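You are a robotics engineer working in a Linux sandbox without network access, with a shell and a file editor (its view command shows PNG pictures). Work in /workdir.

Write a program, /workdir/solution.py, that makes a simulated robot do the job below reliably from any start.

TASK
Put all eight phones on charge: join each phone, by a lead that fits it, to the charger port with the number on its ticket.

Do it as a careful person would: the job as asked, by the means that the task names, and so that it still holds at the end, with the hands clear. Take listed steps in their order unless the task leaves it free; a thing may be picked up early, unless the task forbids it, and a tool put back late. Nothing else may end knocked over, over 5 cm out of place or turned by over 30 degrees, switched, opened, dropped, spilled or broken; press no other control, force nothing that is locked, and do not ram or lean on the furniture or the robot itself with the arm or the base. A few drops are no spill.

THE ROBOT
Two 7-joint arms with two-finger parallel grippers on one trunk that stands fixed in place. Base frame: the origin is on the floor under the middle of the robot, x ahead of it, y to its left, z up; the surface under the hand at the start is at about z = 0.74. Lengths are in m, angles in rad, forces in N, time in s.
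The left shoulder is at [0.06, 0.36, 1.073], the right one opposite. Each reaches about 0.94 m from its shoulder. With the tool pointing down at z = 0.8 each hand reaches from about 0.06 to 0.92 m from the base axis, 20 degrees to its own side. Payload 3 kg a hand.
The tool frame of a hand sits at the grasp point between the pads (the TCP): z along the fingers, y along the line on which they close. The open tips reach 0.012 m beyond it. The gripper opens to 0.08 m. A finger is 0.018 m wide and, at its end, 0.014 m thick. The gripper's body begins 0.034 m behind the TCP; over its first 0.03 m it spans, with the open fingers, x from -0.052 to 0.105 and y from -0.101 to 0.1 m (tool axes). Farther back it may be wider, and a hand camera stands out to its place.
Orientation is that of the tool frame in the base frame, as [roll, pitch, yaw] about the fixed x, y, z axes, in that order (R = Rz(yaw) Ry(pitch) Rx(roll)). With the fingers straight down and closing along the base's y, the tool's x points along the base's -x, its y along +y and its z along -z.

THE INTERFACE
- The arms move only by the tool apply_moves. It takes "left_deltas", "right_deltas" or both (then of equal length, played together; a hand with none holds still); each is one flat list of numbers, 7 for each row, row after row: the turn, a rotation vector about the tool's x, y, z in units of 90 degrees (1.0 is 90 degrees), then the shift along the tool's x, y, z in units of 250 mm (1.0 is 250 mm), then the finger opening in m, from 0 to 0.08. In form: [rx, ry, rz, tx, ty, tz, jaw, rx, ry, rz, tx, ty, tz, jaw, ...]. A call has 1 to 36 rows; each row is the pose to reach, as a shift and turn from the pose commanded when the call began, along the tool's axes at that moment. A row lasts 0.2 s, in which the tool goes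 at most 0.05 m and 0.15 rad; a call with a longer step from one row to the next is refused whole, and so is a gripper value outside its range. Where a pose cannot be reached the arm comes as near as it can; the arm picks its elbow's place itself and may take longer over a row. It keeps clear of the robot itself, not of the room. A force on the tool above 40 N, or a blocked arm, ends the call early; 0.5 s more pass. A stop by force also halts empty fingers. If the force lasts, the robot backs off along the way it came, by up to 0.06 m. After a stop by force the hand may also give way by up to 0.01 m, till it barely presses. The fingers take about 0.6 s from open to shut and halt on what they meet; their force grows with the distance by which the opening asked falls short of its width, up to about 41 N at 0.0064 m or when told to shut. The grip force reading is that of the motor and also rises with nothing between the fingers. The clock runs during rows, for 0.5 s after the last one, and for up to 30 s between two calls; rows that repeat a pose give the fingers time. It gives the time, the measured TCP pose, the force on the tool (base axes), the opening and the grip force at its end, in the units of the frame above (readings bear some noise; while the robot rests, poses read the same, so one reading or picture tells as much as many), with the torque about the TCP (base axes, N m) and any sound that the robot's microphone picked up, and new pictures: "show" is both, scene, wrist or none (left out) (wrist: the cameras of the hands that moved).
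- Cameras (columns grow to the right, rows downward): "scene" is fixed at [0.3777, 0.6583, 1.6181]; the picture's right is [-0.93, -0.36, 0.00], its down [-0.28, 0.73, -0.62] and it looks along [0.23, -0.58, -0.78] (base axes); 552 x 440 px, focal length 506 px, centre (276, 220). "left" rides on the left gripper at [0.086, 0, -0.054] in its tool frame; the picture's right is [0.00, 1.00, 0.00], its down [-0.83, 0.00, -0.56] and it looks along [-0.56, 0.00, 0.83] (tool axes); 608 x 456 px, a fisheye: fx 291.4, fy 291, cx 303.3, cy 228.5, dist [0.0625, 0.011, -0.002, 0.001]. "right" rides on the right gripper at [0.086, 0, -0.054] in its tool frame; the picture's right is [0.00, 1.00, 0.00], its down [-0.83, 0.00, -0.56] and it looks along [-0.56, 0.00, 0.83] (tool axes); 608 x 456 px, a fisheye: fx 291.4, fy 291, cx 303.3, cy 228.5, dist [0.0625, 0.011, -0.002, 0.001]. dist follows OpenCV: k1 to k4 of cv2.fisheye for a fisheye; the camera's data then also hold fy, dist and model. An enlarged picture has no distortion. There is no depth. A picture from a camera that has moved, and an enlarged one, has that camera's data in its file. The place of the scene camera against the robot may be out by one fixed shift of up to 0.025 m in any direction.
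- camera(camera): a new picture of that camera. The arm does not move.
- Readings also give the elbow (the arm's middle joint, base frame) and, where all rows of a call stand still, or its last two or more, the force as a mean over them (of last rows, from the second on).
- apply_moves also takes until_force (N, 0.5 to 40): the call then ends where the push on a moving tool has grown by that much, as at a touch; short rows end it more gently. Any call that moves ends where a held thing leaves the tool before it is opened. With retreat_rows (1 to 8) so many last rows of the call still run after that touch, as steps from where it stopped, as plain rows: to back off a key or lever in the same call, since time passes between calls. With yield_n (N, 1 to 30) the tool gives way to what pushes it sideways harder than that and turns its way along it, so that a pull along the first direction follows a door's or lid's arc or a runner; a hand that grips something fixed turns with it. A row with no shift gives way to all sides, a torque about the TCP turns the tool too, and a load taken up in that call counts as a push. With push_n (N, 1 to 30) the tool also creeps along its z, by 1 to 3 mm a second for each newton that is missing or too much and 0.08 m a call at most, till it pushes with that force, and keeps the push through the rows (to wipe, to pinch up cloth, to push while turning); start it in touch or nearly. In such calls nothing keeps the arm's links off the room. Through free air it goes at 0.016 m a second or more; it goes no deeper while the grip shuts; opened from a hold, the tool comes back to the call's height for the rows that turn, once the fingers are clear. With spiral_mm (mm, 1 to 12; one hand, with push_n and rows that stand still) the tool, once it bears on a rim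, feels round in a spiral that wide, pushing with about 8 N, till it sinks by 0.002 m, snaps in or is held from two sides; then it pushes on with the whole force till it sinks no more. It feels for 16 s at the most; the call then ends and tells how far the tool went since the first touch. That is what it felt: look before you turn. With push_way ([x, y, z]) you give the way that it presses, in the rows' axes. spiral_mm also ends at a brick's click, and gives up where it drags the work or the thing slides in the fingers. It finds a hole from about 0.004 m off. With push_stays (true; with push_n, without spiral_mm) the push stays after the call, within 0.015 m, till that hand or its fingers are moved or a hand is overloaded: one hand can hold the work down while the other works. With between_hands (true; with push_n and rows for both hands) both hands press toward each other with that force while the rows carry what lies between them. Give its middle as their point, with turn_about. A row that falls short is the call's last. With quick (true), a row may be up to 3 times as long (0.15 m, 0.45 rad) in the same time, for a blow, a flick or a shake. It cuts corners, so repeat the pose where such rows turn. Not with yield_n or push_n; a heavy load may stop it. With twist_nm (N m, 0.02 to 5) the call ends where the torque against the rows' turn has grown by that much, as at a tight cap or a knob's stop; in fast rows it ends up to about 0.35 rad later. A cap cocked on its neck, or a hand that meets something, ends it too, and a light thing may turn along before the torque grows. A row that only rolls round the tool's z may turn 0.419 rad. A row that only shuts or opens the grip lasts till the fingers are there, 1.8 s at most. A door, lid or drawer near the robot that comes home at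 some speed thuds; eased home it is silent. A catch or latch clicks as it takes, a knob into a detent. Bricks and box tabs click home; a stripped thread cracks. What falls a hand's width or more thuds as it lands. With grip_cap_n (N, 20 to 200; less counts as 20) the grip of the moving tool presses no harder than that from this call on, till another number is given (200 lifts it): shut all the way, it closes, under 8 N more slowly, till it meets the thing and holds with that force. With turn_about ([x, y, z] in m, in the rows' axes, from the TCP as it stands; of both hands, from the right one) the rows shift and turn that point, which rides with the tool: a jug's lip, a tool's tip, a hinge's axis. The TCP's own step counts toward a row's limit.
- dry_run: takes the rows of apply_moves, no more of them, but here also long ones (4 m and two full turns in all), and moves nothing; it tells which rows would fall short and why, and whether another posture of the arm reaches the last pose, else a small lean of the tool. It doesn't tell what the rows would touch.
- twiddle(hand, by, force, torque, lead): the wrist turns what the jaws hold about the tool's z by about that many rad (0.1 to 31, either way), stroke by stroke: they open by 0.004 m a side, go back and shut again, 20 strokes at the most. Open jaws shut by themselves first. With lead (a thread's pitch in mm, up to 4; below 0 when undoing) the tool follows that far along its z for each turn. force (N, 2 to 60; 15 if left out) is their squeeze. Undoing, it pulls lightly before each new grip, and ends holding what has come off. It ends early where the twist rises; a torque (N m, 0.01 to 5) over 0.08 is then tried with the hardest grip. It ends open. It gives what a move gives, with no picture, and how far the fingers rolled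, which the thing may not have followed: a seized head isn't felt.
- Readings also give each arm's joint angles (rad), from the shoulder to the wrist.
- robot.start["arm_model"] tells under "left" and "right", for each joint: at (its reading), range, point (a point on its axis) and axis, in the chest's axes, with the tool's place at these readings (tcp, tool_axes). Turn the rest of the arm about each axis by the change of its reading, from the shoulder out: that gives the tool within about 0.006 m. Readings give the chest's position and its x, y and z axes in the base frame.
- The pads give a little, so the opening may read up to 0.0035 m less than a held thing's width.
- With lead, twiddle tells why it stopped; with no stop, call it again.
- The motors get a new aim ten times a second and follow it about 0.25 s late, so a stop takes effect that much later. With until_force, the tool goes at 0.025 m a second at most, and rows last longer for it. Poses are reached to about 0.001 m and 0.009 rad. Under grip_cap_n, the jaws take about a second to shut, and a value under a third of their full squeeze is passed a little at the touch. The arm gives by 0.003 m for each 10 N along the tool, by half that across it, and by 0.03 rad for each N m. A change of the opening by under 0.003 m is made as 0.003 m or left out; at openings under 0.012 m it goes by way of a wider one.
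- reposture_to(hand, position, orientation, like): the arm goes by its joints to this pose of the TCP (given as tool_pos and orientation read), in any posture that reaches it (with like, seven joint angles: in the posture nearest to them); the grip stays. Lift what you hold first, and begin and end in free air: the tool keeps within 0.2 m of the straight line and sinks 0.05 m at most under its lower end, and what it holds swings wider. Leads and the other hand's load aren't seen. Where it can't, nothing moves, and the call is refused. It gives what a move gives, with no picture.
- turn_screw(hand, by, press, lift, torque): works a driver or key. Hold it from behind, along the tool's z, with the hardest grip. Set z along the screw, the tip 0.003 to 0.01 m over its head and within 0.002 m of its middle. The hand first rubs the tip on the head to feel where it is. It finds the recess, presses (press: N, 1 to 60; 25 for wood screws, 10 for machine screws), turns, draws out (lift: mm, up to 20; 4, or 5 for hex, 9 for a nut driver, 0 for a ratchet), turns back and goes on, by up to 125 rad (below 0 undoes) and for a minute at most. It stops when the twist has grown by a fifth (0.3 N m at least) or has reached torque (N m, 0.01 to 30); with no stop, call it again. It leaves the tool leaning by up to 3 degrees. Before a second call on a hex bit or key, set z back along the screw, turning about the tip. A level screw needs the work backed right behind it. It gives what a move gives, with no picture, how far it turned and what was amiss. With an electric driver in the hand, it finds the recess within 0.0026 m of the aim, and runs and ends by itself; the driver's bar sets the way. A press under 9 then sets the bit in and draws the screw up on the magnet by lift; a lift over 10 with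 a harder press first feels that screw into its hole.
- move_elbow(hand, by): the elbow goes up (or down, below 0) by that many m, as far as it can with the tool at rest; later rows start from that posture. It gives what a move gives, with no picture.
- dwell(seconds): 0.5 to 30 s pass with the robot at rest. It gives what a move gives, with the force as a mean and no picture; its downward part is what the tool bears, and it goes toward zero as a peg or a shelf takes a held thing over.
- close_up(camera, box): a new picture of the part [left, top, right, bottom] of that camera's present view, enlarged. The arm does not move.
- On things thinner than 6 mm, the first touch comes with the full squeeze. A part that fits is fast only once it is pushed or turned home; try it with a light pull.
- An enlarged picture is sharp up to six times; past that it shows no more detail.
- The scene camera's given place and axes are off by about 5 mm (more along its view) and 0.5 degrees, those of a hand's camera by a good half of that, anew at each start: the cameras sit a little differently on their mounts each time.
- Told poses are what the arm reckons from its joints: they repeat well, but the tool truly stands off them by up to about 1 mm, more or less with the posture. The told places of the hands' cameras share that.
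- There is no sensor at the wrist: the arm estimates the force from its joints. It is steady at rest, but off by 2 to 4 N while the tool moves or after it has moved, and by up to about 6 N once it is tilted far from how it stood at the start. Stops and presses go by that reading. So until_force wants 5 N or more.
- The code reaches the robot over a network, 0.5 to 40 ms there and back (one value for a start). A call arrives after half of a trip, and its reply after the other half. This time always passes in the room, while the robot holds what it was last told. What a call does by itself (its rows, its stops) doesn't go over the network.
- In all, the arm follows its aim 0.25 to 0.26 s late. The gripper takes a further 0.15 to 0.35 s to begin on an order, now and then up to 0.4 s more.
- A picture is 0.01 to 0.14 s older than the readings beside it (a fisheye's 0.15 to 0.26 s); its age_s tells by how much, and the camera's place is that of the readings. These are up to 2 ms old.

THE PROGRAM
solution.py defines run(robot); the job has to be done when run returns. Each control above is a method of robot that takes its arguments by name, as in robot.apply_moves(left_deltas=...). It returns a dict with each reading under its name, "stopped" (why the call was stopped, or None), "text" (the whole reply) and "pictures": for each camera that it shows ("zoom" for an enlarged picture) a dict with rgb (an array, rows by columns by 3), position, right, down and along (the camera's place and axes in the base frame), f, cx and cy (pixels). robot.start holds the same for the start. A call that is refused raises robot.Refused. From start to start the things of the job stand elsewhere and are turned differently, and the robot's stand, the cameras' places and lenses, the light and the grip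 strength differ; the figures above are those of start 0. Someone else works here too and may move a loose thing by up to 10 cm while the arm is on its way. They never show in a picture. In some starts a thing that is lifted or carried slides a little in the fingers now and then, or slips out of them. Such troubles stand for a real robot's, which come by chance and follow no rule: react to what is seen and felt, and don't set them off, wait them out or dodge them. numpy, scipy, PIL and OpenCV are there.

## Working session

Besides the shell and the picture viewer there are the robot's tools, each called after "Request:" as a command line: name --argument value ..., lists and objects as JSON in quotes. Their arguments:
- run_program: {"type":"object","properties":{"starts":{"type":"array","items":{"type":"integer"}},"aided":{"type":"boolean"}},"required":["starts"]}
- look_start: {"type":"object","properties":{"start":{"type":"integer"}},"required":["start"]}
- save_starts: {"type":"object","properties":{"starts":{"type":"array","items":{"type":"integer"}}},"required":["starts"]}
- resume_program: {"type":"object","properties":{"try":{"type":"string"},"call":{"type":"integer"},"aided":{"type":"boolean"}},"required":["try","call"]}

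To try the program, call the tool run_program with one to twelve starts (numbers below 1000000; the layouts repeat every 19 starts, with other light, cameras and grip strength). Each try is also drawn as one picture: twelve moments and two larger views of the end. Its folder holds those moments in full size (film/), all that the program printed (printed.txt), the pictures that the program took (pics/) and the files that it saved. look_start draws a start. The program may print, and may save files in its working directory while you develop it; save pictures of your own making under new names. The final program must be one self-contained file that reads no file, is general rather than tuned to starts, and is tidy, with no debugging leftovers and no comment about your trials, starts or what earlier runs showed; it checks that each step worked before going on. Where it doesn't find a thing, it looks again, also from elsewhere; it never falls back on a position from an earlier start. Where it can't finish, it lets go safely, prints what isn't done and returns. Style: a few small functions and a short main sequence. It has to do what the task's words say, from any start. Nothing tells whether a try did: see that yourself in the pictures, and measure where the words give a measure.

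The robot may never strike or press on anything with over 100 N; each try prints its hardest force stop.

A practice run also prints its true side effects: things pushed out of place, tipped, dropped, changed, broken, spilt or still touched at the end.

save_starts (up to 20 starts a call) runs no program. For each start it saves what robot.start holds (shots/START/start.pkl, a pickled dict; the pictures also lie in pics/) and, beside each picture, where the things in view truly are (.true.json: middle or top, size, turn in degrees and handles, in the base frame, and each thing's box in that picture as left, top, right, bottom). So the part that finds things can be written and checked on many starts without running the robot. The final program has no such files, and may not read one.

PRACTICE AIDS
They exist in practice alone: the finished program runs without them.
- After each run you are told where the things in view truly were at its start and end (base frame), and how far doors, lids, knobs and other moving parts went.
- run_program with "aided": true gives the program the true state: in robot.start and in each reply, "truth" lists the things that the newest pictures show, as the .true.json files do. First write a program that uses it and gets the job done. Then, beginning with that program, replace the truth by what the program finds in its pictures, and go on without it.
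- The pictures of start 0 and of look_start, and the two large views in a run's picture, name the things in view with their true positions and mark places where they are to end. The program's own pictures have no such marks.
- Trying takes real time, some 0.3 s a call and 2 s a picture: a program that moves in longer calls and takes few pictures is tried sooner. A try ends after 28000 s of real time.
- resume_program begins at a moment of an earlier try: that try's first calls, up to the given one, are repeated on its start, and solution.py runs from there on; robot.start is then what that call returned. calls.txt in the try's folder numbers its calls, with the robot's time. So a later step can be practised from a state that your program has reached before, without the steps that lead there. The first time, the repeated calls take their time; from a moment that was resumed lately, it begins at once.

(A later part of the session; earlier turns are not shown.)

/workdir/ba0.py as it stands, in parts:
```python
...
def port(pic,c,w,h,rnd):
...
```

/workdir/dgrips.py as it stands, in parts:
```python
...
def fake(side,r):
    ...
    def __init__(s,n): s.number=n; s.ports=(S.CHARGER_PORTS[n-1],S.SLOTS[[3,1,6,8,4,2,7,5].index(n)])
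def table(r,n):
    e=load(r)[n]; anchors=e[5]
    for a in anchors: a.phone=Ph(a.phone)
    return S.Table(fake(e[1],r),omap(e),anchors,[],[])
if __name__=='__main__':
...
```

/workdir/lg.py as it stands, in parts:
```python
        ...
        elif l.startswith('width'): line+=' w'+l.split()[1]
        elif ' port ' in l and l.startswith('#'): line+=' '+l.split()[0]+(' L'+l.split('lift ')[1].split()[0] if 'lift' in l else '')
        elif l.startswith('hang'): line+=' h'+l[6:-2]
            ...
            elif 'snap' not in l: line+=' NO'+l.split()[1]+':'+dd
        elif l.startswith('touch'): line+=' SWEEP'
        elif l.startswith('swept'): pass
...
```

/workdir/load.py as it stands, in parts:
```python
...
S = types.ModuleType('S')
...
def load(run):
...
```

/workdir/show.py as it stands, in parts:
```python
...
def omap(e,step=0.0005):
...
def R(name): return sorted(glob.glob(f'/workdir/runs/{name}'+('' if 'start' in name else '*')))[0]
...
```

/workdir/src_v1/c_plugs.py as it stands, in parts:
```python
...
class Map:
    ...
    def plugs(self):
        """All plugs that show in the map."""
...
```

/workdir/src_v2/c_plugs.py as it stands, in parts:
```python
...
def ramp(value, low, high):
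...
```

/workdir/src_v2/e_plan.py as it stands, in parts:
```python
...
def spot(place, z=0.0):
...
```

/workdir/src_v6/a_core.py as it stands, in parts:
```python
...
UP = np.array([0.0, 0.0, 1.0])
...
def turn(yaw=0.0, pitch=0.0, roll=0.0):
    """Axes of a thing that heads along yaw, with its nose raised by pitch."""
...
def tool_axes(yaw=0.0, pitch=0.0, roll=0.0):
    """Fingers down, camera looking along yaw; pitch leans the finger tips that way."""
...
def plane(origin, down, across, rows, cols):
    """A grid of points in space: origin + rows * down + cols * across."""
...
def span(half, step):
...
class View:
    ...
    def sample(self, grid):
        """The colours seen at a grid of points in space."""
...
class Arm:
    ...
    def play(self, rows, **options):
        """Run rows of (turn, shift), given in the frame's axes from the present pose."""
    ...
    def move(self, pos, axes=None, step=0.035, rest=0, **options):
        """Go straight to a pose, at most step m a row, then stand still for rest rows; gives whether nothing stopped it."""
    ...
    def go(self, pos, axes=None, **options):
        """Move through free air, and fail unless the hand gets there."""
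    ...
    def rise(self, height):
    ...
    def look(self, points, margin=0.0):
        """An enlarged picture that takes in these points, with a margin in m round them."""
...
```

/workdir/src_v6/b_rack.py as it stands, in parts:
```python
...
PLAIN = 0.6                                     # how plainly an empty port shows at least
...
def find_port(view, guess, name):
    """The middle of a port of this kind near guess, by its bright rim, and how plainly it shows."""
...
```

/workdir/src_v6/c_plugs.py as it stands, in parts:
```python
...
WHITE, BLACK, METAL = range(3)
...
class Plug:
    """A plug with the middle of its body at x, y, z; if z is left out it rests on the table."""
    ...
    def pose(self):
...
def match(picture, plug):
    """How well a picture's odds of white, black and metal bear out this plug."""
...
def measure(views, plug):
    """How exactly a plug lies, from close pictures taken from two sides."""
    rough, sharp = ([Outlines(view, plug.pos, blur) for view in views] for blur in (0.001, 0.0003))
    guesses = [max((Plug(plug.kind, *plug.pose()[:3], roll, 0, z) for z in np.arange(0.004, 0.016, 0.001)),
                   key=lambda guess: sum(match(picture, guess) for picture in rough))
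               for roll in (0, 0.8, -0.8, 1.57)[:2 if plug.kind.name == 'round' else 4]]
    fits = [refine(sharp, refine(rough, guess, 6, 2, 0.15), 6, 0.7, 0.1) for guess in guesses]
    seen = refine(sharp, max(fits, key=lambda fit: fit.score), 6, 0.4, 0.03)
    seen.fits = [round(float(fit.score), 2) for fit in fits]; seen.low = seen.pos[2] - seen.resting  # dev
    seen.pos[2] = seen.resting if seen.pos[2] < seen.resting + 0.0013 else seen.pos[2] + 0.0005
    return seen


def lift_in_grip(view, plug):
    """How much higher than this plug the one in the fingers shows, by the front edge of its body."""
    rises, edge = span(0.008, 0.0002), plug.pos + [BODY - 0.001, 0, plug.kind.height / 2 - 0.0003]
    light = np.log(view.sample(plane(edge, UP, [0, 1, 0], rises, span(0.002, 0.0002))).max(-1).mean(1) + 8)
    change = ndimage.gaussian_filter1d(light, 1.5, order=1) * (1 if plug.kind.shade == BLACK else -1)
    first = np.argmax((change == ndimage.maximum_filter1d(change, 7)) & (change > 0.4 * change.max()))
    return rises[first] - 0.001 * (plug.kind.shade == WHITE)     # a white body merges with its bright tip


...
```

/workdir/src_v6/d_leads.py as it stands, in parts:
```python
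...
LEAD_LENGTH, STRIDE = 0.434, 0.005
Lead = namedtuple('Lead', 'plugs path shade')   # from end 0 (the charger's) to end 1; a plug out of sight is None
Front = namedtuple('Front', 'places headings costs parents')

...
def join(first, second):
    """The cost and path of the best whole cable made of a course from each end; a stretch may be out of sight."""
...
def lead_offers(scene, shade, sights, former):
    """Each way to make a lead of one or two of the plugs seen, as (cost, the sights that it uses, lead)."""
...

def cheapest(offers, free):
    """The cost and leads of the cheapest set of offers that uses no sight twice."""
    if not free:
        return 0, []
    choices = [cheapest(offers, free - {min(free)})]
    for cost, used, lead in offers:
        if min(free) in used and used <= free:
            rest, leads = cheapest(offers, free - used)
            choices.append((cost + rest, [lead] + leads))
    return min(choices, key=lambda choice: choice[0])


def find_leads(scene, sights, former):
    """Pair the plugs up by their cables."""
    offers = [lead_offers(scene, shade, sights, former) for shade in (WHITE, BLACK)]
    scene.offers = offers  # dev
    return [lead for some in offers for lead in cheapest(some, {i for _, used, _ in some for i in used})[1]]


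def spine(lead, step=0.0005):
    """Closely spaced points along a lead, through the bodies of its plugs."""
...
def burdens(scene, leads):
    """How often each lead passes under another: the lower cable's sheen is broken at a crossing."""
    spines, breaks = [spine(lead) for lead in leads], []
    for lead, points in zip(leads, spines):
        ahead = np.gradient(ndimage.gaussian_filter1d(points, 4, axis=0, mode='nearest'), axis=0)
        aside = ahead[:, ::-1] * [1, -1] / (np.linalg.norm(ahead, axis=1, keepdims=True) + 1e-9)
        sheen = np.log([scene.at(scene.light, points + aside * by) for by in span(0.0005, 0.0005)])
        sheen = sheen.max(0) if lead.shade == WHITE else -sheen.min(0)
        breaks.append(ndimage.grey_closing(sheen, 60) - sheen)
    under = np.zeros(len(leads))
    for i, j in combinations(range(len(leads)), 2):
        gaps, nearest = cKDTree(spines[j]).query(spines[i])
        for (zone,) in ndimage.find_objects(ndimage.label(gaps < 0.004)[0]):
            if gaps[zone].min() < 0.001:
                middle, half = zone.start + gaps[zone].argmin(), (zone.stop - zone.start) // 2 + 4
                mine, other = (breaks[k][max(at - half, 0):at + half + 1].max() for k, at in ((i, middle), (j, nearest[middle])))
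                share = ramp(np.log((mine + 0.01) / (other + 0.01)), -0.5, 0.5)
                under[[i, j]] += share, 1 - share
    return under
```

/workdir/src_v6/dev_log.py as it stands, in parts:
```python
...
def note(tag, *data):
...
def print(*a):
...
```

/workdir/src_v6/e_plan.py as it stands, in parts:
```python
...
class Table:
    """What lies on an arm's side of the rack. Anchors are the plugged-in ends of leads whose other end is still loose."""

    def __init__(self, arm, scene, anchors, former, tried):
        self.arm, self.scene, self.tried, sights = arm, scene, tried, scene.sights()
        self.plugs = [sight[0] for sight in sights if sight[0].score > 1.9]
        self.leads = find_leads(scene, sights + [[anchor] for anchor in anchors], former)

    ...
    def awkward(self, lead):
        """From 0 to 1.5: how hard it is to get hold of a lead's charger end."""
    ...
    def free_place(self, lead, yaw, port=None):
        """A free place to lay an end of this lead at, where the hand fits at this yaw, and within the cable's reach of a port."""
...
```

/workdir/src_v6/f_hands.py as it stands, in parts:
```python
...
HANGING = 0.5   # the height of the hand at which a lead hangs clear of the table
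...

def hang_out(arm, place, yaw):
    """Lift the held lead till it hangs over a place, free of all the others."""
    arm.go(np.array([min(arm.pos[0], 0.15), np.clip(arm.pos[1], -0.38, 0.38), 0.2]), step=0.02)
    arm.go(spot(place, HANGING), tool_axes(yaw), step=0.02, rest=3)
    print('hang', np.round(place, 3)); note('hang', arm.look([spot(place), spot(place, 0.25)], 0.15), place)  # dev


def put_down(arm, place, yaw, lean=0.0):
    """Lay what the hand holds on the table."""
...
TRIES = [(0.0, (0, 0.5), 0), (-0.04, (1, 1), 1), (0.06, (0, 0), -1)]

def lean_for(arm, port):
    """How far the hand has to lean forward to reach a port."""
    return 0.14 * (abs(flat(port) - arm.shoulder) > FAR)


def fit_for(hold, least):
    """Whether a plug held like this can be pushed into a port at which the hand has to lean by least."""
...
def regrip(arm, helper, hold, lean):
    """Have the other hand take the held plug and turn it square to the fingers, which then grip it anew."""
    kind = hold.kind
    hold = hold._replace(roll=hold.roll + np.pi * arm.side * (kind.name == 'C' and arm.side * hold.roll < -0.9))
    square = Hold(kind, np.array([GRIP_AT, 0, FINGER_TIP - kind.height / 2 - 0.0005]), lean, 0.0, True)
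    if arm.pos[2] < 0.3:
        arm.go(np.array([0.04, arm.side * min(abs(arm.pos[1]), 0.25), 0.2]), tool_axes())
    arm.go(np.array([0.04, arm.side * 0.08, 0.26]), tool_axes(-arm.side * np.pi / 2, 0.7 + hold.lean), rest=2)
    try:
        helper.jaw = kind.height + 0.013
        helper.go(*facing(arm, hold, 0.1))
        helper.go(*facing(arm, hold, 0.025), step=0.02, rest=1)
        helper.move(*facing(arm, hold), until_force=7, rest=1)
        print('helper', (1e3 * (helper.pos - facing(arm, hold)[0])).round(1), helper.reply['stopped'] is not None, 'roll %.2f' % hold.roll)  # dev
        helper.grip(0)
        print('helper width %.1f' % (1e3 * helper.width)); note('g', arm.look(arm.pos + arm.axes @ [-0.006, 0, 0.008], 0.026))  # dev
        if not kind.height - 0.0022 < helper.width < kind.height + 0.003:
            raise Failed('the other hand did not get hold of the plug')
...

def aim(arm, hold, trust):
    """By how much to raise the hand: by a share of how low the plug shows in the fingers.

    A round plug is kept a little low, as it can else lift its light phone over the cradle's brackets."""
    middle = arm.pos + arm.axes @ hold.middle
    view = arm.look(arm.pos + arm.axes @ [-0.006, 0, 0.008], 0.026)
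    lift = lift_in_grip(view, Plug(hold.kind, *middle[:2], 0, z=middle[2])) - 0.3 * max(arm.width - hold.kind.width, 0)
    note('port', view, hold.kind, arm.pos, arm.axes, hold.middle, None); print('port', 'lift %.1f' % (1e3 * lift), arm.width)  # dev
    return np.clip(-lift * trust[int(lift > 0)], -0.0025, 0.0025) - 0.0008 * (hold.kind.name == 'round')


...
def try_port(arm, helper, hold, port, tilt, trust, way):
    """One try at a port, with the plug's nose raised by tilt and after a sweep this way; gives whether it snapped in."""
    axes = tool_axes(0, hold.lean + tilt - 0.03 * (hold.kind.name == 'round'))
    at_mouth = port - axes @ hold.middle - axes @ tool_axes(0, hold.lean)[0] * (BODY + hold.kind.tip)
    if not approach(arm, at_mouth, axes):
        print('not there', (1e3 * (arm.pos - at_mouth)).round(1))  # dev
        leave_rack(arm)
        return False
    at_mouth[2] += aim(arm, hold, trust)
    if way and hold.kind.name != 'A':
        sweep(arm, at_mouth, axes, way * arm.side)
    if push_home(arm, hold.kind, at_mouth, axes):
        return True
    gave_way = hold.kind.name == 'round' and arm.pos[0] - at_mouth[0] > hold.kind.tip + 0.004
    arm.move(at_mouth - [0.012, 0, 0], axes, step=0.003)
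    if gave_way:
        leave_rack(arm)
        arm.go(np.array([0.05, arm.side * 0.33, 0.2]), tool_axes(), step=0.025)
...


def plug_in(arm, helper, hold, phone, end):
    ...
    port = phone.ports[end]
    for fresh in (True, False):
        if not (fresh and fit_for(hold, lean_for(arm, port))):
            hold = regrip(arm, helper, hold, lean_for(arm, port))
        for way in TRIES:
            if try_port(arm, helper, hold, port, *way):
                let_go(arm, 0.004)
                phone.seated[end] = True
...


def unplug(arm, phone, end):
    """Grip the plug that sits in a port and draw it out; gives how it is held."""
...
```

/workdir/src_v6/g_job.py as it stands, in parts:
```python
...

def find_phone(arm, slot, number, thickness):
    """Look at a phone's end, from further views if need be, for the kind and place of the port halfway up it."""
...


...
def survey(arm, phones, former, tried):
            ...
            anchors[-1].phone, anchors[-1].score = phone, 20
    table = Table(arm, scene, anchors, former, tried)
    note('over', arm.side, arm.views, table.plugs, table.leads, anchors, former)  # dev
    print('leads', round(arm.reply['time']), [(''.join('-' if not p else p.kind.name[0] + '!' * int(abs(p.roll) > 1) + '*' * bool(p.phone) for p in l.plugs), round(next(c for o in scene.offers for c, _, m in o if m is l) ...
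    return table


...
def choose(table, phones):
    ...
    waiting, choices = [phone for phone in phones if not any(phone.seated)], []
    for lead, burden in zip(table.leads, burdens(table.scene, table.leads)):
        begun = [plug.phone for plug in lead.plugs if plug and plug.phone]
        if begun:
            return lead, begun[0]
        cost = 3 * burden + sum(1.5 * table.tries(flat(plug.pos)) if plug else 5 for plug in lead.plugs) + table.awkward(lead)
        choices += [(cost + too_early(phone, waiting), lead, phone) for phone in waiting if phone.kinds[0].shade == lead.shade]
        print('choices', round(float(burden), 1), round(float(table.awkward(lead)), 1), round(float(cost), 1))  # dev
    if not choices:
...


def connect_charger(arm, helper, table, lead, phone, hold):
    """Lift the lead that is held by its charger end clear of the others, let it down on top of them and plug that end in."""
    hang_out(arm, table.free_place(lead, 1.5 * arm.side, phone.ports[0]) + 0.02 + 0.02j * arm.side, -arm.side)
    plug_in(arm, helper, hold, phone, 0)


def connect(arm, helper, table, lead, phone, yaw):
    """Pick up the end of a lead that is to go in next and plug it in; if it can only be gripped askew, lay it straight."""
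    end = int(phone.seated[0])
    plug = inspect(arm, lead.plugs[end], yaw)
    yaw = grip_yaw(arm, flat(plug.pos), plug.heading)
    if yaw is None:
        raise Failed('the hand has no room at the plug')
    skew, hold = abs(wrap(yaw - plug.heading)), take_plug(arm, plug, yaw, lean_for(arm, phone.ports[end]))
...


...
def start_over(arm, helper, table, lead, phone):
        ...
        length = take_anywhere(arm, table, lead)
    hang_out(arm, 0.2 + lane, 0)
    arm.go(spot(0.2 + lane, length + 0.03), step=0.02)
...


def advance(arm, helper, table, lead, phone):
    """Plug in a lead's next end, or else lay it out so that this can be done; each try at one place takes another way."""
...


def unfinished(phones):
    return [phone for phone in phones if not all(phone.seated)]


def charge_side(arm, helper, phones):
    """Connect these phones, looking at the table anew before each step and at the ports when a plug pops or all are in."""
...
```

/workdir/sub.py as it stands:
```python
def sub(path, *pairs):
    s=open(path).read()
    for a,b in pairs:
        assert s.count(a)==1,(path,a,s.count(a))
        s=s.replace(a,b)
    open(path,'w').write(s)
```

```bash
cd /workdir && cat > ed1.py <<'E'
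from sub import sub
sub('src/c_plugs.py',
('''    guesses = [max((Plug(plug.kind, *plug.pose()[:3], roll, 0, z) for z in np.arange(0.004, 0.016, 0.001)),
                   key=lambda guess: sum(match(picture, guess) for picture in rough))
               for roll in (0, 0.8, -0.8, 1.57)[:2 if plug.kind.name == 'round' else 4]]
''','''    places = plug.pos[:2] + np.outer(span(0.004, 0.002), turn(plug.heading)[:2, 1])
    guesses = [max((Plug(plug.kind, *place, plug.heading, roll, pitch, z) for place in places for z in np.arange(0.004, 0.02, 0.001)),
                   key=lambda guess: sum(match(picture, guess) for picture in rough))
               for roll in (0, 0.8, -0.8, 1.57)[:2 if plug.kind.name == 'round' else 4] for pitch in (0, 0.3, -0.3)]
'''),
('''    return rises[first] - 0.001 * (plug.kind.shade == WHITE)     # a white body merges with its bright tip
''','''    if plug.kind.shade == WHITE:
        return rises[first] - 0.001     # a white body merges with its bright tip
    return min(rises[first], 0) if plug.kind.name == 'A' else rises[first]      # a black one may merge with all of a wide tip


def aside_in_grip(view, plug):
    """How much farther left than this plug the one in the fingers shows, by the mirror line of plug and fingers."""
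    step, reach = 0.0001, 40
    top = plane(plug.pos + plug.kind.height / 2 * UP, [1, 0, 0], [0, 1, 0], span(0.008, 0.0005), span(plug.kind.width / 2 + 0.004, step))
    edges = np.sqrt(abs(ndimage.gaussian_filter1d(np.log(view.sample(top).mean(-1) + 8), 2, axis=1, order=1)))
    mirrored = sum(np.convolve(row, row) for row in edges - edges.mean(1, keepdims=True))
    return (np.argmax(mirrored[len(mirrored) // 2 - reach:][:2 * reach + 1]) - reach) * step / 2
'''))
sub('src/d_leads.py',
("""Lead = namedtuple('Lead', 'plugs path shade')   # from end 0 (the charger's) to end 1; a plug out of sight is None
""","""# Plugs and path run from end 0 (the charger's) to end 1; a plug out of sight is None.
Lead = namedtuple('Lead', 'plugs path shade burden', defaults=[0])
"""),
('''def cheapest(offers, free):
    """The cost and leads of the cheapest set of offers that uses no sight twice."""
    if not free:
        return 0, []
    choices = [cheapest(offers, free - {min(free)})]
    for cost, used, lead in offers:
        if min(free) in used and used <= free:
            rest, leads = cheapest(offers, free - used)
''','''def cheapest(offers, free, most):
    """The cost and leads of the cheapest set of at most so many offers that uses no sight twice."""
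    if not free or not most:
        return 0, []
    choices = [cheapest(offers, free - {min(free)}, most)]
    for cost, used, lead in offers:
        if min(free) in used and used <= free and cost < 0:
            rest, leads = cheapest(offers, free - used, most - 1)
'''),
('''def find_leads(scene, sights, former):
    """Pair the plugs up by their cables."""
    offers = [lead_offers(scene, shade, sights, former) for shade in (WHITE, BLACK)]
    scene.offers = offers  # dev
    return [lead for some in offers for lead in cheapest(some, {i for _, used, _ in some for i in used})[1]]


''',''),
('''    """How often each lead passes under another: the lower cable's sheen is broken at a crossing."""
''','''    """How much each lead would bring up with it; a lead that lies over it is caught most readily by its middle.

    At a crossing the lower cable's sheen is broken."""
'''),
('''                under[[i, j]] += share, 1 - share
    return under
''','''                for lower, upper, at, odds in ((i, j, nearest[middle], share), (j, i, middle, 1 - share)):
                    under[lower] += odds * (0.6 + 1.4 * ramp(min(at, len(spines[upper]) - at) * 0.0005, 0.14, 0.21))
    return under


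def find_leads(scene, sights, former, shades):
    """Pair the plugs up by their cables, into at most one lead for each of these shades."""
    leads = []
    scene.offers = []  # dev
    for shade in sorted(set(shades)):
        offers = lead_offers(scene, shade, sights, former)
        scene.offers.append(offers)  # dev
        leads += cheapest(offers, {i for _, used, _ in offers for i in used}, shades.count(shade))[1]
    return [lead._replace(burden=burden) for lead, burden in zip(leads, burdens(scene, leads))]
'''))
sub('src/e_plan.py',
('def __init__(self, arm, scene, anchors, former, tried):','def __init__(self, arm, scene, anchors, shades, former, tried):'),
('for anchor in anchors], former)','for anchor in anchors], former, shades)'))
sub('src/g_job.py',
('table = Table(arm, scene, anchors, former, tried)','table = Table(arm, scene, anchors, [phone.kinds[0].shade for phone in unfinished(phones)], former, tried)'),
('for c, _, m in o if m is l)','for c, _, m in o if m.path is l.path)'),
('''    for lead, burden in zip(table.leads, burdens(table.scene, table.leads)):
''','''    for lead in table.leads:
'''),
('cost = 3 * burden + sum','cost = 3 * lead.burden + sum'),
("round(float(burden), 1)","round(float(lead.burden), 1)"),
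('''+ 0.02 + 0.02j * arm.side, -arm.side)
''','''+ 0.02 + 0.02j * arm.side, -arm.side, lead.burden)
'''),
('hang_out(arm, 0.2 + lane, 0)','hang_out(arm, 0.2 + lane, 0, lead.burden)'),
('''def unfinished(phones):
    return [phone for phone in phones if not all(phone.seated)]


''',''),
('''def find_phone(arm''','''def unfinished(phones):
    return [phone for phone in phones if not all(phone.seated)]


def find_phone(arm'''))
sub('src/f_hands.py',
('''def hang_out(arm, place, yaw):
    """Lift the held lead till it hangs over a place, free of all the others."""
    arm.go(np.array([min(arm.pos[0], 0.15), np.clip(arm.pos[1], -0.38, 0.38), 0.2]), step=0.02)
''','''def hang_out(arm, place, yaw, burden):
    """Lift the held lead till it hangs over a place; if others lay on it, shake them off over the middle of the table."""
    arm.go(np.array([min(arm.pos[0], 0.15), np.clip(arm.pos[1], -0.38, 0.38), 0.2]), step=0.02)
    if burden > 0.3:
        arm.go(spot(0.12 + 0.33j * arm.side, HANGING), tool_axes(yaw), step=0.02)
        note('hang', arm.look([spot(place), spot(place, 0.25)], 0.15), place); print('shake')  # dev
        arm.play([(np.zeros(3), row % 2 * 0.05 * UP) for row in range(1, 9)], quick=True)
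'''),
('helper.jaw = kind.height + 0.013','helper.jaw = kind.height + 0.024'),
('''def aim(arm, hold, trust):
    """By how much to raise the hand: by a share of how low the plug shows in the fingers.

    A round plug is kept a little low, as it can else lift its light phone over the cradle's brackets."""
    middle = arm.pos + arm.axes @ hold.middle
    view = arm.look(arm.pos + arm.axes @ [-0.006, 0, 0.008], 0.026)
    lift = lift_in_grip(view, Plug(hold.kind, *middle[:2], 0, z=middle[2])) - 0.3 * max(arm.width - hold.kind.width, 0)
    note('port', view, hold.kind, arm.pos, arm.axes, hold.middle, None); print('port', 'lift %.1f' % (1e3 * lift), arm.width)  # dev
    return np.clip(-lift * trust[int(lift > 0)], -0.0025, 0.0025) - 0.0008 * (hold.kind.name == 'round')
''','''def sight(arm, hold, port):
    """Look along the held plug at a port.

    Gives by how much more than reckoned the port lies to the plug's left and the plug is raised, and whether the port shows."""
    middle = arm.pos + arm.axes @ hold.middle
    plug, view = Plug(hold.kind, *middle[:2], 0, z=middle[2]), arm.look(arm.pos + arm.axes @ [-0.006, 0, 0.008], 0.026)
    seen, score = find_port(view, port, hold.kind.name)
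    shows = score > PLAIN / 2
    aside = (seen - port)[1] * shows - aside_in_grip(view, plug)
    lift = lift_in_grip(view, plug) - 0.3 * max(arm.width - hold.kind.width, 0)
    note('port', view, hold.kind, arm.pos, arm.axes, hold.middle, None); print('port', 'lift %.1f' % (1e3 * lift), 'aside %.1f' % (1e3 * aside), 'score %.2f' % score, arm.width)  # dev
    return aside, lift, shows
'''),
('''    at_mouth[2] += aim(arm, hold, trust)
''','''    aside, lift, _ = sight(arm, hold, port)
    if abs(lift) > 0.003 and (way or not hold.square):
        raise Shifted
    # A round plug is kept a little low, as it can else lift its light phone over the cradle's brackets.
    at_mouth += [0, aside, np.clip(-lift * trust[int(lift > 0)], -0.0025, 0.0025) - 0.0008 * (hold.kind.name == 'round')]
'''),
('''    gave_way = hold.kind.name == 'round' and arm.pos[0] - at_mouth[0] > hold.kind.tip + 0.004
    arm.move(at_mouth - [0.012, 0, 0], axes, step=0.003)
    if gave_way:
''','''    too_far = hold.kind.name == 'round' and arm.pos[0] - at_mouth[0] > hold.kind.tip + 0.004
    arm.move(at_mouth - [0.012, 0, 0], axes, step=0.003, rest=1)
    if too_far and not sight(arm, hold, port)[2]:
'''),
('''    for fresh in (True, False):
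        if not (fresh and fit_for(hold, lean_for(arm, port))):
            hold = regrip(arm, helper, hold, lean_for(arm, port))
        for way in TRIES:
            if try_port(arm, helper, hold, port, *way):
''','''    for grips in range(3):
        if grips or not fit_for(hold, lean_for(arm, port)):
            hold = regrip(arm, helper, hold, lean_for(arm, port))
        with suppress(Shifted):
            if any(try_port(arm, helper, hold, port, *way) for way in TRIES):
'''),
('''def lean_for(arm, port):''','''class Shifted(Failed):
    """The plug has slid or tilted in the fingers."""


def lean_for(arm, port):'''))
sub('dgrips.py',("return S.Table(fake(e[1],r),omap(e),anchors,[],[])","return S.Table(fake(e[1],r),omap(e),anchors,shades or [0,0,0,1],[],[])"),("def table(r,n):","def table(r,n,shades=None):"))
sub('lg.py',("(' L'+l.split('lift ')[1].split()[0] if 'lift' in l else '')","(' L'+l.split('lift ')[1].split()[0] if 'lift' in l else '')+(' y'+l.split('aside ')[1].split()[0]+('' if float(l.split('score ')[1].split()[0])>.3 else '?') if 'aside' in l else '')"),
("        elif l.startswith('touch')","        elif l=='shake': line+=' SHAKE'\n        elif l.startswith('touch')"))
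E
python ed1.py && sh mk.sh && cat load.py | head -40 && cat > dburden.py <<'E'
from dgrips import *
for a in sys.argv[1:]:
    r,ix=a.split(':'); r=R(r); L=load(r)
    for n in map(int,ix.split(',')):
        old=L[n][4]; sh=[l[2] for l in old if not(l[0][0] and l[0][1] and abs(l[0][0].roll)>1 and abs(l[0][1].roll)>1)]
        t=table(r,n,sh); pr=[x for x in L[n:n+4] if x[0]=='pair']; me=pr[0][3].pos if pr else np.zeros(3)
        print(a[:11],n,[(''.join('-' if not p else p.kind.name[0]+'*'*bool(p.phone) for p in l.plugs)+'<'*any(p is not None and np.linalg.norm(p.pos-me)<0.01 for p in l.plugs),round(float(l.burden),1),round(float(t.awkward(l)),1) if not any(p and p.phone for p in l.plugs) else '') for l in t.leads])
E
python dburden.py 044_start39:26,103,108,120,168 030_start32:23,91 044_start40:8,21,30 030_start23:33 030_start28:61,76
```

```text
import pickle, glob, cv2, numpy as np, types, os
from tile import tile
np.set_printoptions(precision=4, suppress=True, linewidth=170)
S = types.ModuleType('S')
for f in sorted(glob.glob('/workdir/src/[a-h]_*.py')):
    exec(compile(open(f).read(), f, 'exec'), S.__dict__)
S.note=lambda *a:None
class LazyView(S.View):
    def __init__(self): pass
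    def __getattr__(self, k):
        if k == 'rgb':
            self.rgb = np.ascontiguousarray(cv2.imread(self.path)[:, :, ::-1]); return self.rgb
        raise AttributeError(k)
def load(run):
    run = glob.glob(run)[0] if not os.path.isdir(run) else run
    zs = sorted(glob.glob(run + '/pics/*_zoom.png'), key=lambda f: int(os.path.basename(f).split('_')[0]))
    class U(pickle.Unpickler):
        def persistent_load(self, pid):
            if pid[0] == 'view':
                v = LazyView(); v.__dict__.update(pid[1]); v.path = zs[v.index] if v.index < len(zs) else None; return v
            if pid[0] == 'lead': return S.Lead(*pid[1])
            if pid[0] == 'phone': return pid[1]
            if pid[0] == 'kind': return S.KINDS[pid[1]%4]
            o = object.__new__(getattr(S, pid[1])); o.__dict__.update(pid[2])
            if pid[1]=='Plug' and 'roll' not in o.__dict__: o.roll=o.pitch=0.
            return o
    return U(open(run + '/log.pkl', 'rb')).load()
def bgr(a): return np.ascontiguousarray(np.clip(a, 0, 255).astype(np.uint8)[..., ::-1])
def survey(i): return load(glob.glob(f'/workdir/runs/00[678]_start{i}')[0])
044_start39 26 [('AC<', 2.0, 0.0), ('AC', 0.6, 1.5)]
044_start39 103 [('AC', 4.0, 0.0), ('AC<', 2.0, 0.0), ('Ar', 0.0, 1.5)]
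044_start39 108 [('AC', 0.6, 0.0), ('A*C', 2.0, ''), ('Ar', 0.6, 1.5)]
044_start39 120 [('AC', 0.6, 0.0), ('AC', 0.6, 0.0), ('A*-', 0.0, ''), ('Ar', 0.0, 1.5)]
044_start39 168 [('AC', 0.0, 0.0), ('AC', 4.5, 0.0), ('A*C<', 2.4, ''), ('Ar', 0.6, 1.5)]
030_start32 23 [('AC', 2.5, 1.2), ('AC<', 0.6, 0.0), ('Ar', 5.0, 0.5)]
030_start32 91 [('AC', 0.6, 0.0), ('AC<', 0.0, 0.0), ('AC', 0.0, 0.0), ('Ar', 2.0, 1.5)]
044_start40 8 [('AC', 4.3, 0.0), ('AC', 5.5, 1.5), ('AC', 2.9, 0.0), ('Ar<', 0.0, 0.0)]
044_start40 21 [('AC<', 4.3, 0.0), ('AC', 3.0, 0.0), ('AC', 5.5, 1.5)]
044_start40 30 [('AC<', 2.0, 0.0), ('AC', 1.2, 1.5)]
030_start23 33 [('AC<', 0.6, 0.0), ('AC', 2.0, 1.5)]
030_start28 61 [('AC<', 0.7, 0.0), ('AC', 0.6, 0.0), ('AC', 2.0, 1.5), ('Ar', 0.0, 1.5)]
030_start28 76 [('AC<', 0.6, 0.0), ('AC', 2.0, 1.5), ('Ar', 0.0, 1.5)]
```

```bash
cd /workdir && nproc && cat > danch.py <<'E'
from show import *
for a in sys.argv[1:]:
  for r in sorted(glob.glob('/workdir/runs/'+a+'*')):
    try: L=load(r)
    except Exception: continue
    out=[]
    for n,e in enumerate(L):
        if e[0]!='over': continue
        leads=[l for l in e[4] if all(l.plugs) and not(abs(l.plugs[0].roll)>1 and l.plugs[0].score<2.2)]
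        k=[i for i,l in enumerate(leads) if any(p.phone for p in l.plugs)]
        if not k or len(leads)<2: continue
        b=S.burdens(omap(e),leads)[k[0]]
        out.append('%d:%.1f'%(n,b) if b>0.05 else '.')
    print(r[-11:],' '.join(out),flush=True)
E
(python danch.py 044 > /tmp/a1.txt & python danch.py 030 > /tmp/a2.txt; wait); cat /tmp/a1.txt /tmp/a2.txt
```

```text
2
044_start35 . . . . . .
044_start36 . . . . . .
044_start37 . . . . . . . .
044_start38 . . . . . . . . . . .
044_start39 . . 31:2.0 33:0.5 . 116:2.0 118:2.0 128:2.0 136:2.0 168:2.0 170:2.0 180:2.0 182:2.0
044_start40 . . . . . . . .
030_start23 . . . . . . .
030_start24 . . . . . . . . . . . . . . . . . 135:1.2
030_start28 . . . . . . .
030_start30 . . . . . . . . . . . . . . . . . . .
030_start32 . . . . . . . .
030_start34 . . . . . .
```

```bash
cd /workdir && cat > ed2.py <<'E'
from sub import sub
sub('src/g_job.py',
('''def advance(arm, helper, table, lead, phone):''','''def take_back(arm, table, lead, phone):
    """Unplug a begun lead that another one has caught on, and lay it down: the other comes free when lifted by its own end."""
    print('take back')  # dev
    place = table.free_place(lead, 0.5 * arm.side)
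    unplug(arm, phone, 0)
    arm.rise(0.2)
    put_down(arm, place, 0.5 * arm.side)
    table.tried += [place + 0.006] * 4


def advance(arm, helper, table, lead, phone):'''),
('''    end = int(phone.seated[0])
    plug = None if phone.seated[1] else lead.plugs[end]
''','''    end = int(phone.seated[0])
    if end and lead.burden > 0.4:
        return take_back(arm, table, lead, phone)
    plug = None if phone.seated[1] else lead.plugs[end]
'''))
E
python ed2.py && sh mk.sh
```

```text
(no output)
```

Request:
run_program --starts '[58,51,41,42,43,44]'

```text
start 58: the program ran to its end; ended at 1105 s after 748 calls; force stops 0; side effects: none; picture: runs/053_start58/film.png
truly, at the start (base frame, m): short white lead middle [0.6, 0.298, 0.743]; white usb a plug middle [0.76, 0.283, 0.744], turned -98.0 degrees; white usb c plug middle [0.689, 0.3, 0.745], turned -85.0 degrees; short white lead middle [0.55, -0.315, 0.742]; white usb a plug middle [0.709, -0.299, 0.744], turned -89.0 degrees; white usb c plug middle [0.643, -0.332, 0.743], turned -89.0 degrees; short black lead middle [0.496, 0.385, 0.741]; black usb a plug middle [0.648, 0.421, 0.744], turned -82.0 degrees; black round plug middle [0.595, 0.384, 0.745], turned -84.0 degrees; short white lead middle [0.67, -0.429, 0.742]; white usb a plug middle [0.832, -0.43, 0.744], turned -92.0 degrees; white usb c plug middle [0.756, -0.462, 0.743], turned -89.0 degrees; short white lead middle [0.632, 0.373, 0.742]; white usb a plug middle [0.792, 0.369, 0.744], turned -96.0 degrees; white usb c plug middle [0.722, 0.344, 0.743], turned -96.0 degrees; short black lead middle [0.588, -0.198, 0.754]
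truly, at the end (base frame, m): short white lead middle [0.614, -0.001, 0.809]; white usb a plug middle [0.785, 0.087, 0.876], turned -90.0 degrees; white usb c plug middle [0.562, 0.019, 0.769], turned 90.0 degrees; short white lead middle [0.629, -0.113, 0.802]; white usb a plug middle [0.785, -0.041, 0.876], turned -89.0 degrees; white usb c plug middle [0.662, -0.156, 0.819], turned -90.0 degrees; short black lead middle [0.647, 0.091, 0.812]; black usb a plug middle [0.785, 0.055, 0.876], turned -89.0 degrees; black round plug middle [0.664, 0.019, 0.822], turned 62.0 degrees; short white lead middle [0.614, -0.166, 0.806]; white usb a plug middle [0.785, -0.136, 0.876], turned -90.0 degrees; white usb c plug middle [0.562, -0.157, 0.769], turned 90.0 degrees; short white lead middle [0.654, 0.083, 0.815]; white usb a plug middle [0.785, -0.009, 0.875], turned -90.0 degrees; white usb c plug middle [0.662, 0.107, 0.819], turned -89.0 degrees; short black lead middle [0.624, -0.094, 0.799]

start 51: the program ran to its end; ended at 1403 s after 954 calls; force stops 1, the hardest at 48 N; side effects: none; picture: runs/053_start51/film.png
truly, at the start (base frame, m): short white lead middle [0.668, 0.354, 0.745]; white usb a plug middle [0.825, 0.338, 0.744], turned -99.0 degrees; white usb c plug middle [0.754, 0.317, 0.743], turned -99.0 degrees; short white lead middle [0.577, -0.3, 0.743]; white usb a plug middle [0.73, -0.32, 0.744], turned -99.0 degrees; white usb c plug middle [0.672, -0.326, 0.743], turned -101.0 degrees; short black lead middle [0.541, 0.35, 0.742]; black usb a plug middle [0.699, 0.367, 0.744], turned -89.0 degrees; black round plug middle [0.635, 0.334, 0.745], turned -89.0 degrees; short white lead middle [0.606, -0.359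, 0.742]; white usb a plug middle [0.765, -0.354, 0.744], turned -93.0 degrees; white usb c plug middle [0.698, -0.383, 0.743], turned -93.0 degrees; short white lead middle [0.606, 0.343, 0.745]; white usb a plug middle [0.763, 0.364, 0.744], turned -91.0 degrees; white usb c plug middle [0.696, 0.333, 0.743], turned -91.0 degrees; short black lead middle [0.602, -0.259, 0.743]
truly, at the end (base frame, m): short white lead middle [0.617, 0.091, 0.793]; white usb a plug middle [0.785, 0.088, 0.876], turned -92.0 degrees; white usb c plug middle [0.562, 0.018, 0.769], turned -87.0 degrees; short white lead middle [0.613, -0.171, 0.798]; white usb a plug middle [0.785, -0.136, 0.876], turned -90.0 degrees; white usb c plug middle [0.56, -0.15, 0.776], turned -91.0 degrees; short black lead middle [0.658, 0.165, 0.788]; black usb a plug middle [0.785, 0.055, 0.876], turned -91.0 degrees; black round plug middle [0.599, 0.314, 0.747], turned -41.0 degrees; short white lead middle [0.629, -0.132, 0.821]; white usb a plug middle [0.785, -0.105, 0.876], turned -88.0 degrees; white usb c plug middle [0.662, -0.069, 0.819], turned -89.0 degrees; short white lead middle [0.622, 0.09, 0.798]; white usb a plug middle [0.784, 0.024, 0.876], turned -91.0 degrees; white usb c plug middle [0.562, 0.108, 0.769], turned -90.0 degrees; short black lead middle [0.618, -0.122, 0.814]

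start 41: the program crashed; ended at 1680 s after 1607 calls; force stops 1, the hardest at 40 N; side effects: cs lead2 a is still touched; picture: runs/053_start41/film.png
truly, at the start (base frame, m): short white lead middle [0.442, 0.242, 0.742]; white usb a plug middle [0.601, 0.224, 0.744], turned -112.0 degrees; white usb c plug middle [0.527, 0.219, 0.743], turned -112.0 degrees; short white lead middle [0.594, -0.363, 0.746]; white usb a plug middle [0.73, -0.289, 0.744], turned -61.0 degrees; white usb c plug middle [0.688, -0.349, 0.743], turned -61.0 degrees; short black lead middle [0.521, 0.416, 0.739]; black usb a plug middle [0.674, 0.37, 0.744], turned -112.0 degrees; black round plug middle [0.602, 0.364, 0.745], turned -112.0 degrees; short white lead middle [0.444, -0.383, 0.742]; white usb a plug middle [0.6, -0.415, 0.744], turned -106.0 degrees; white usb c plug middle [0.528, -0.427, 0.743], turned -106.0 degrees; short white lead middle [0.409, 0.31, 0.742]; white usb a plug middle [0.567, 0.287, 0.744], turned -103.0 degrees; white usb c plug middle [0.495, 0.271, 0.743], turned -103.0 degrees; short black lead middle [0.456, -0.276, 0.742]
truly, at the end (base frame, m): short white lead middle [0.528, 0.048, 0.804]; white usb a plug middle [0.685, -0.027, 0.875], turned -91.0 degrees; white usb c plug middle [0.473, 0.064, 0.772], turned -87.0 degrees; short white lead middle [0.525, -0.153, 0.805]; white usb c plug middle [0.562, -0.119, 0.819], turned -89.0 degrees; short black lead middle [0.567, 0.045, 0.821]; black usb a plug middle [0.685, 0.005, 0.876], turned -90.0 degrees; black round plug middle [0.563, -0.031, 0.822], turned -90.0 degrees; short white lead middle [0.512, -0.203, 0.801]; white usb a plug middle [0.685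, -0.186, 0.876], turned -91.0 degrees; white usb c plug middle [0.462, -0.207, 0.768], turned 90.0 degrees; short white lead middle [0.582, 0.043, 0.825]; white usb a plug middle [0.685, -0.059, 0.876], turned -91.0 degrees; white usb c plug middle [0.562, 0.057, 0.819], turned -90.0 degrees; short black lead middle [0.458, -0.428, 0.745]; black usb a plug middle [0.58, -0.44, 0.759], turned -24.0 degrees
lf.move((self.pos + pos) / 2, tool_axes(), step) and self.move(pos, axes, step, rest, **options)
                                                                  ~~~~~~~~~^^^^^^^^^^^^^^^^^^^^^^^^^^^^^^^^^^
  File "solution.py", line 152, in move
    return self.move((self.pos + pos) / 2, tool_axes(), step) and self.move(pos, axes, step, rest, **options)
                                                                  ~~~~~~~~~^^^^^^^^^^^^^^^^^^^^^^^^^^^^^^^^^^
  File "solution.py", line 152, in move
    return self.move((self.pos + pos) / 2, tool_axes(), step) and self.move(pos, axes, step, rest, **options)
                                                                  ~~~~~~~~~^^^^^^^^^^^^^^^^^^^^^^^^^^^^^^^^^^
  [Previous line repeated 978 more times]
  File "solution.py", line 156, in move
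    return not self.play(rows, **options)['stopped'] and (shares[-1] == 1 or self.move(pos, axes, step, rest, **options))
               ~~~~~~~~~^^^^^^^^^^^^^^^^^
  File "solution.py", line 1515, in _p
    r = _play(self, rows, **o); _calls[0] += 1
  File "solution.py", line 146, in play
    return self.read(self.listen(self.robot.apply_moves(**{self.name + '_deltas': np.ravel(deltas).tolist()}, **options)))
                                 ~~~~~~~~~~~~~~~~~~~~~~^^^^^^^^^^^^^^^^^^^^^^^^^^^^^^^^^^^^^^^^^^^^^^^^^^^^^^^^^^^^^^^^^
    ~~~~~~~~~^^^^^^^^^^^^^^^^^^^^^^^^^^^^^^^^^^^^^^^^^^^^^^^^^^^^^^^^^^^^^^^^^^^^^^^^^^^^^^^^^^^^
    for chunk in iterable:
                 ^^^^^^^^
    yield from _iterencode_dict(o, _current_indent_level)
    yield from chunks
    yield from chunks
    yield buf + _floatstr(value)
                ~~~~~~~~~^^^^^^^
RecursionError: maximum recursion depth exceeded

start 42: the program ran to its end; ended at 1324 s after 903 calls; force stops 0; side effects: none; picture: runs/053_start42/film.png
truly, at the start (base frame, m): short white lead middle [0.578, 0.246, 0.745]; white usb a plug middle [0.729, 0.213, 0.744], turned -101.0 degrees; white usb c plug middle [0.657, 0.195, 0.743], turned -101.0 degrees; short white lead middle [0.546, -0.28, 0.742]; white usb a plug middle [0.701, -0.314, 0.744], turned -106.0 degrees; white usb c plug middle [0.629, -0.326, 0.743], turned -106.0 degrees; short black lead middle [0.424, 0.43, 0.742]; black usb a plug middle [0.578, 0.39, 0.744], turned -109.0 degrees; black round plug middle [0.507, 0.381, 0.745], turned -109.0 degrees; short white lead middle [0.488, -0.346, 0.742]; white usb a plug middle [0.643, -0.382, 0.744], turned -108.0 degrees; white usb c plug middle [0.57, -0.392, 0.743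], turned -108.0 degrees; short white lead middle [0.573, 0.297, 0.742]; white usb a plug middle [0.711, 0.379, 0.744], turned -64.0 degrees; white usb c plug middle [0.665, 0.321, 0.743], turned -65.0 degrees; short black lead middle [0.432, -0.269, 0.743]
truly, at the end (base frame, m): short white lead middle [0.518, 0.056, 0.806]; white usb a plug middle [0.685, 0.023, 0.876], turned -90.0 degrees; white usb c plug middle [0.462, 0.107, 0.769], turned -90.0 degrees; short white lead middle [0.502, -0.162, 0.791]; white usb a plug middle [0.685, -0.137, 0.876], turned -89.0 degrees; white usb c plug middle [0.462, -0.156, 0.77], turned -90.0 degrees; short black lead middle [0.561, 0.099, 0.81]; black usb a plug middle [0.685, 0.055, 0.876], turned -89.0 degrees; black round plug middle [0.563, 0.019, 0.822], turned -89.0 degrees; short white lead middle [0.544, -0.12, 0.81]; white usb a plug middle [0.685, -0.041, 0.876], turned -90.0 degrees; white usb c plug middle [0.562, -0.157, 0.819], turned -90.0 degrees; short white lead middle [0.58, 0.098, 0.825]; white usb a plug middle [0.685, -0.008, 0.876], turned -93.0 degrees; white usb c plug middle [0.562, 0.107, 0.819], turned -90.0 degrees; short black lead middle [0.518, -0.121, 0.808]

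start 43: the program ran to its end; ended at 999 s after 711 calls; force stops 1, the hardest at 49 N; side effects: none; picture: runs/053_start43/film.png
truly, at the start (base frame, m): short white lead middle [0.539, 0.265, 0.743]; white usb a plug middle [0.672, 0.254, 0.744], turned -69.0 degrees; white usb c plug middle [0.622, 0.2, 0.743], turned -69.0 degrees; short white lead middle [0.513, -0.237, 0.752]; white usb a plug middle [0.666, -0.276, 0.744], turned -110.0 degrees; white usb c plug middle [0.593, -0.283, 0.743], turned -110.0 degrees; short black lead middle [0.531, 0.423, 0.742]; black usb a plug middle [0.69, 0.42, 0.744], turned -96.0 degrees; black round plug middle [0.623, 0.395, 0.745], turned -96.0 degrees; short white lead middle [0.475, -0.328, 0.742]; white usb a plug middle [0.635, -0.329, 0.744], turned -95.0 degrees; white usb c plug middle [0.566, -0.355, 0.743], turned -95.0 degrees; short white lead middle [0.373, 0.389, 0.742]; white usb a plug middle [0.526, 0.344, 0.744], turned -112.0 degrees; white usb c plug middle [0.453, 0.338, 0.743], turned -112.0 degrees; short black lead middle [0.349, -0.202, 0.741]
truly, at the end (base frame, m): short white lead middle [0.49, 0.117, 0.814]; white usb a plug middle [0.635, 0.023, 0.876], turned -91.0 degrees; white usb c plug middle [0.412, 0.107, 0.769], turned -90.0 degrees; short white lead middle [0.538, -0.275, 0.792]; white usb a plug middle [0.631, -0.144, 0.874], turned -67.0 degrees; white usb c plug middle [0.496, -0.259, 0.752], turned 8.0 degrees; short black lead middle [0.508, 0.094, 0.816]; black usb a plug middle [0.635, 0.054, 0.875], turned -88.0 degrees; black round plug middle [0.513, 0.019, 0.822], turned -90.0 degrees; short white lead middle [0.481, -0.137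, 0.821]; white usb a plug middle [0.635, -0.106, 0.876], turned -87.0 degrees; white usb c plug middle [0.512, -0.069, 0.82], turned -90.0 degrees; short white lead middle [0.509, 0.092, 0.831]; white usb a plug middle [0.635, -0.008, 0.876], turned -93.0 degrees; white usb c plug middle [0.469, 0.115, 0.825], turned -95.0 degrees; short black lead middle [0.461, -0.13, 0.809]

start 44: the program ran to its end; ended at 995 s after 688 calls; force stops 1, the hardest at 40 N; side effects: none; picture: runs/053_start44/film.png
truly, at the start (base frame, m): short white lead middle [0.439, 0.213, 0.743]; white usb a plug middle [0.597, 0.236, 0.744], turned -86.0 degrees; white usb c plug middle [0.533, 0.203, 0.743], turned -88.0 degrees; short white lead middle [0.508, -0.329, 0.742]; white usb a plug middle [0.664, -0.347, 0.744], turned -119.0 degrees; white usb c plug middle [0.59, -0.343, 0.743], turned -119.0 degrees; short black lead middle [0.392, 0.379, 0.742]; black usb a plug middle [0.548, 0.345, 0.744], turned -107.0 degrees; black round plug middle [0.476, 0.333, 0.745], turned -107.0 degrees; short white lead middle [0.403, -0.424, 0.742]; white usb a plug middle [0.562, -0.412, 0.744], turned -91.0 degrees; white usb c plug middle [0.495, -0.443, 0.743], turned -91.0 degrees; short white lead middle [0.492, 0.262, 0.743]; white usb a plug middle [0.64, 0.327, 0.744], turned -71.0 degrees; white usb c plug middle [0.583, 0.274, 0.743], turned -71.0 degrees; short black lead middle [0.34, -0.308, 0.741]
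truly, at the end (base frame, m): short white lead middle [0.515, 0.033, 0.811]; white usb a plug middle [0.635, -0.058, 0.876], turned -93.0 degrees; white usb c plug middle [0.512, 0.057, 0.82], turned -89.0 degrees; short white lead middle [0.474, -0.242, 0.788]; white usb a plug middle [0.635, -0.187, 0.876], turned -90.0 degrees; white usb c plug middle [0.412, -0.207, 0.769], turned -90.0 degrees; short black lead middle [0.504, 0.047, 0.813]; black usb a plug middle [0.635, 0.005, 0.876], turned -88.0 degrees; black round plug middle [0.514, -0.031, 0.822], turned -89.0 degrees; short white lead middle [0.483, -0.163, 0.817]; white usb a plug middle [0.635, -0.091, 0.876], turned -90.0 degrees; white usb c plug middle [0.512, -0.207, 0.819], turned -90.0 degrees; short white lead middle [0.446, -0.026, 0.799]; white usb a plug middle [0.635, -0.027, 0.875], turned -90.0 degrees; white usb c plug middle [0.412, 0.057, 0.769], turned 90.0 degrees; short black lead middle [0.467, -0.181, 0.801]
```

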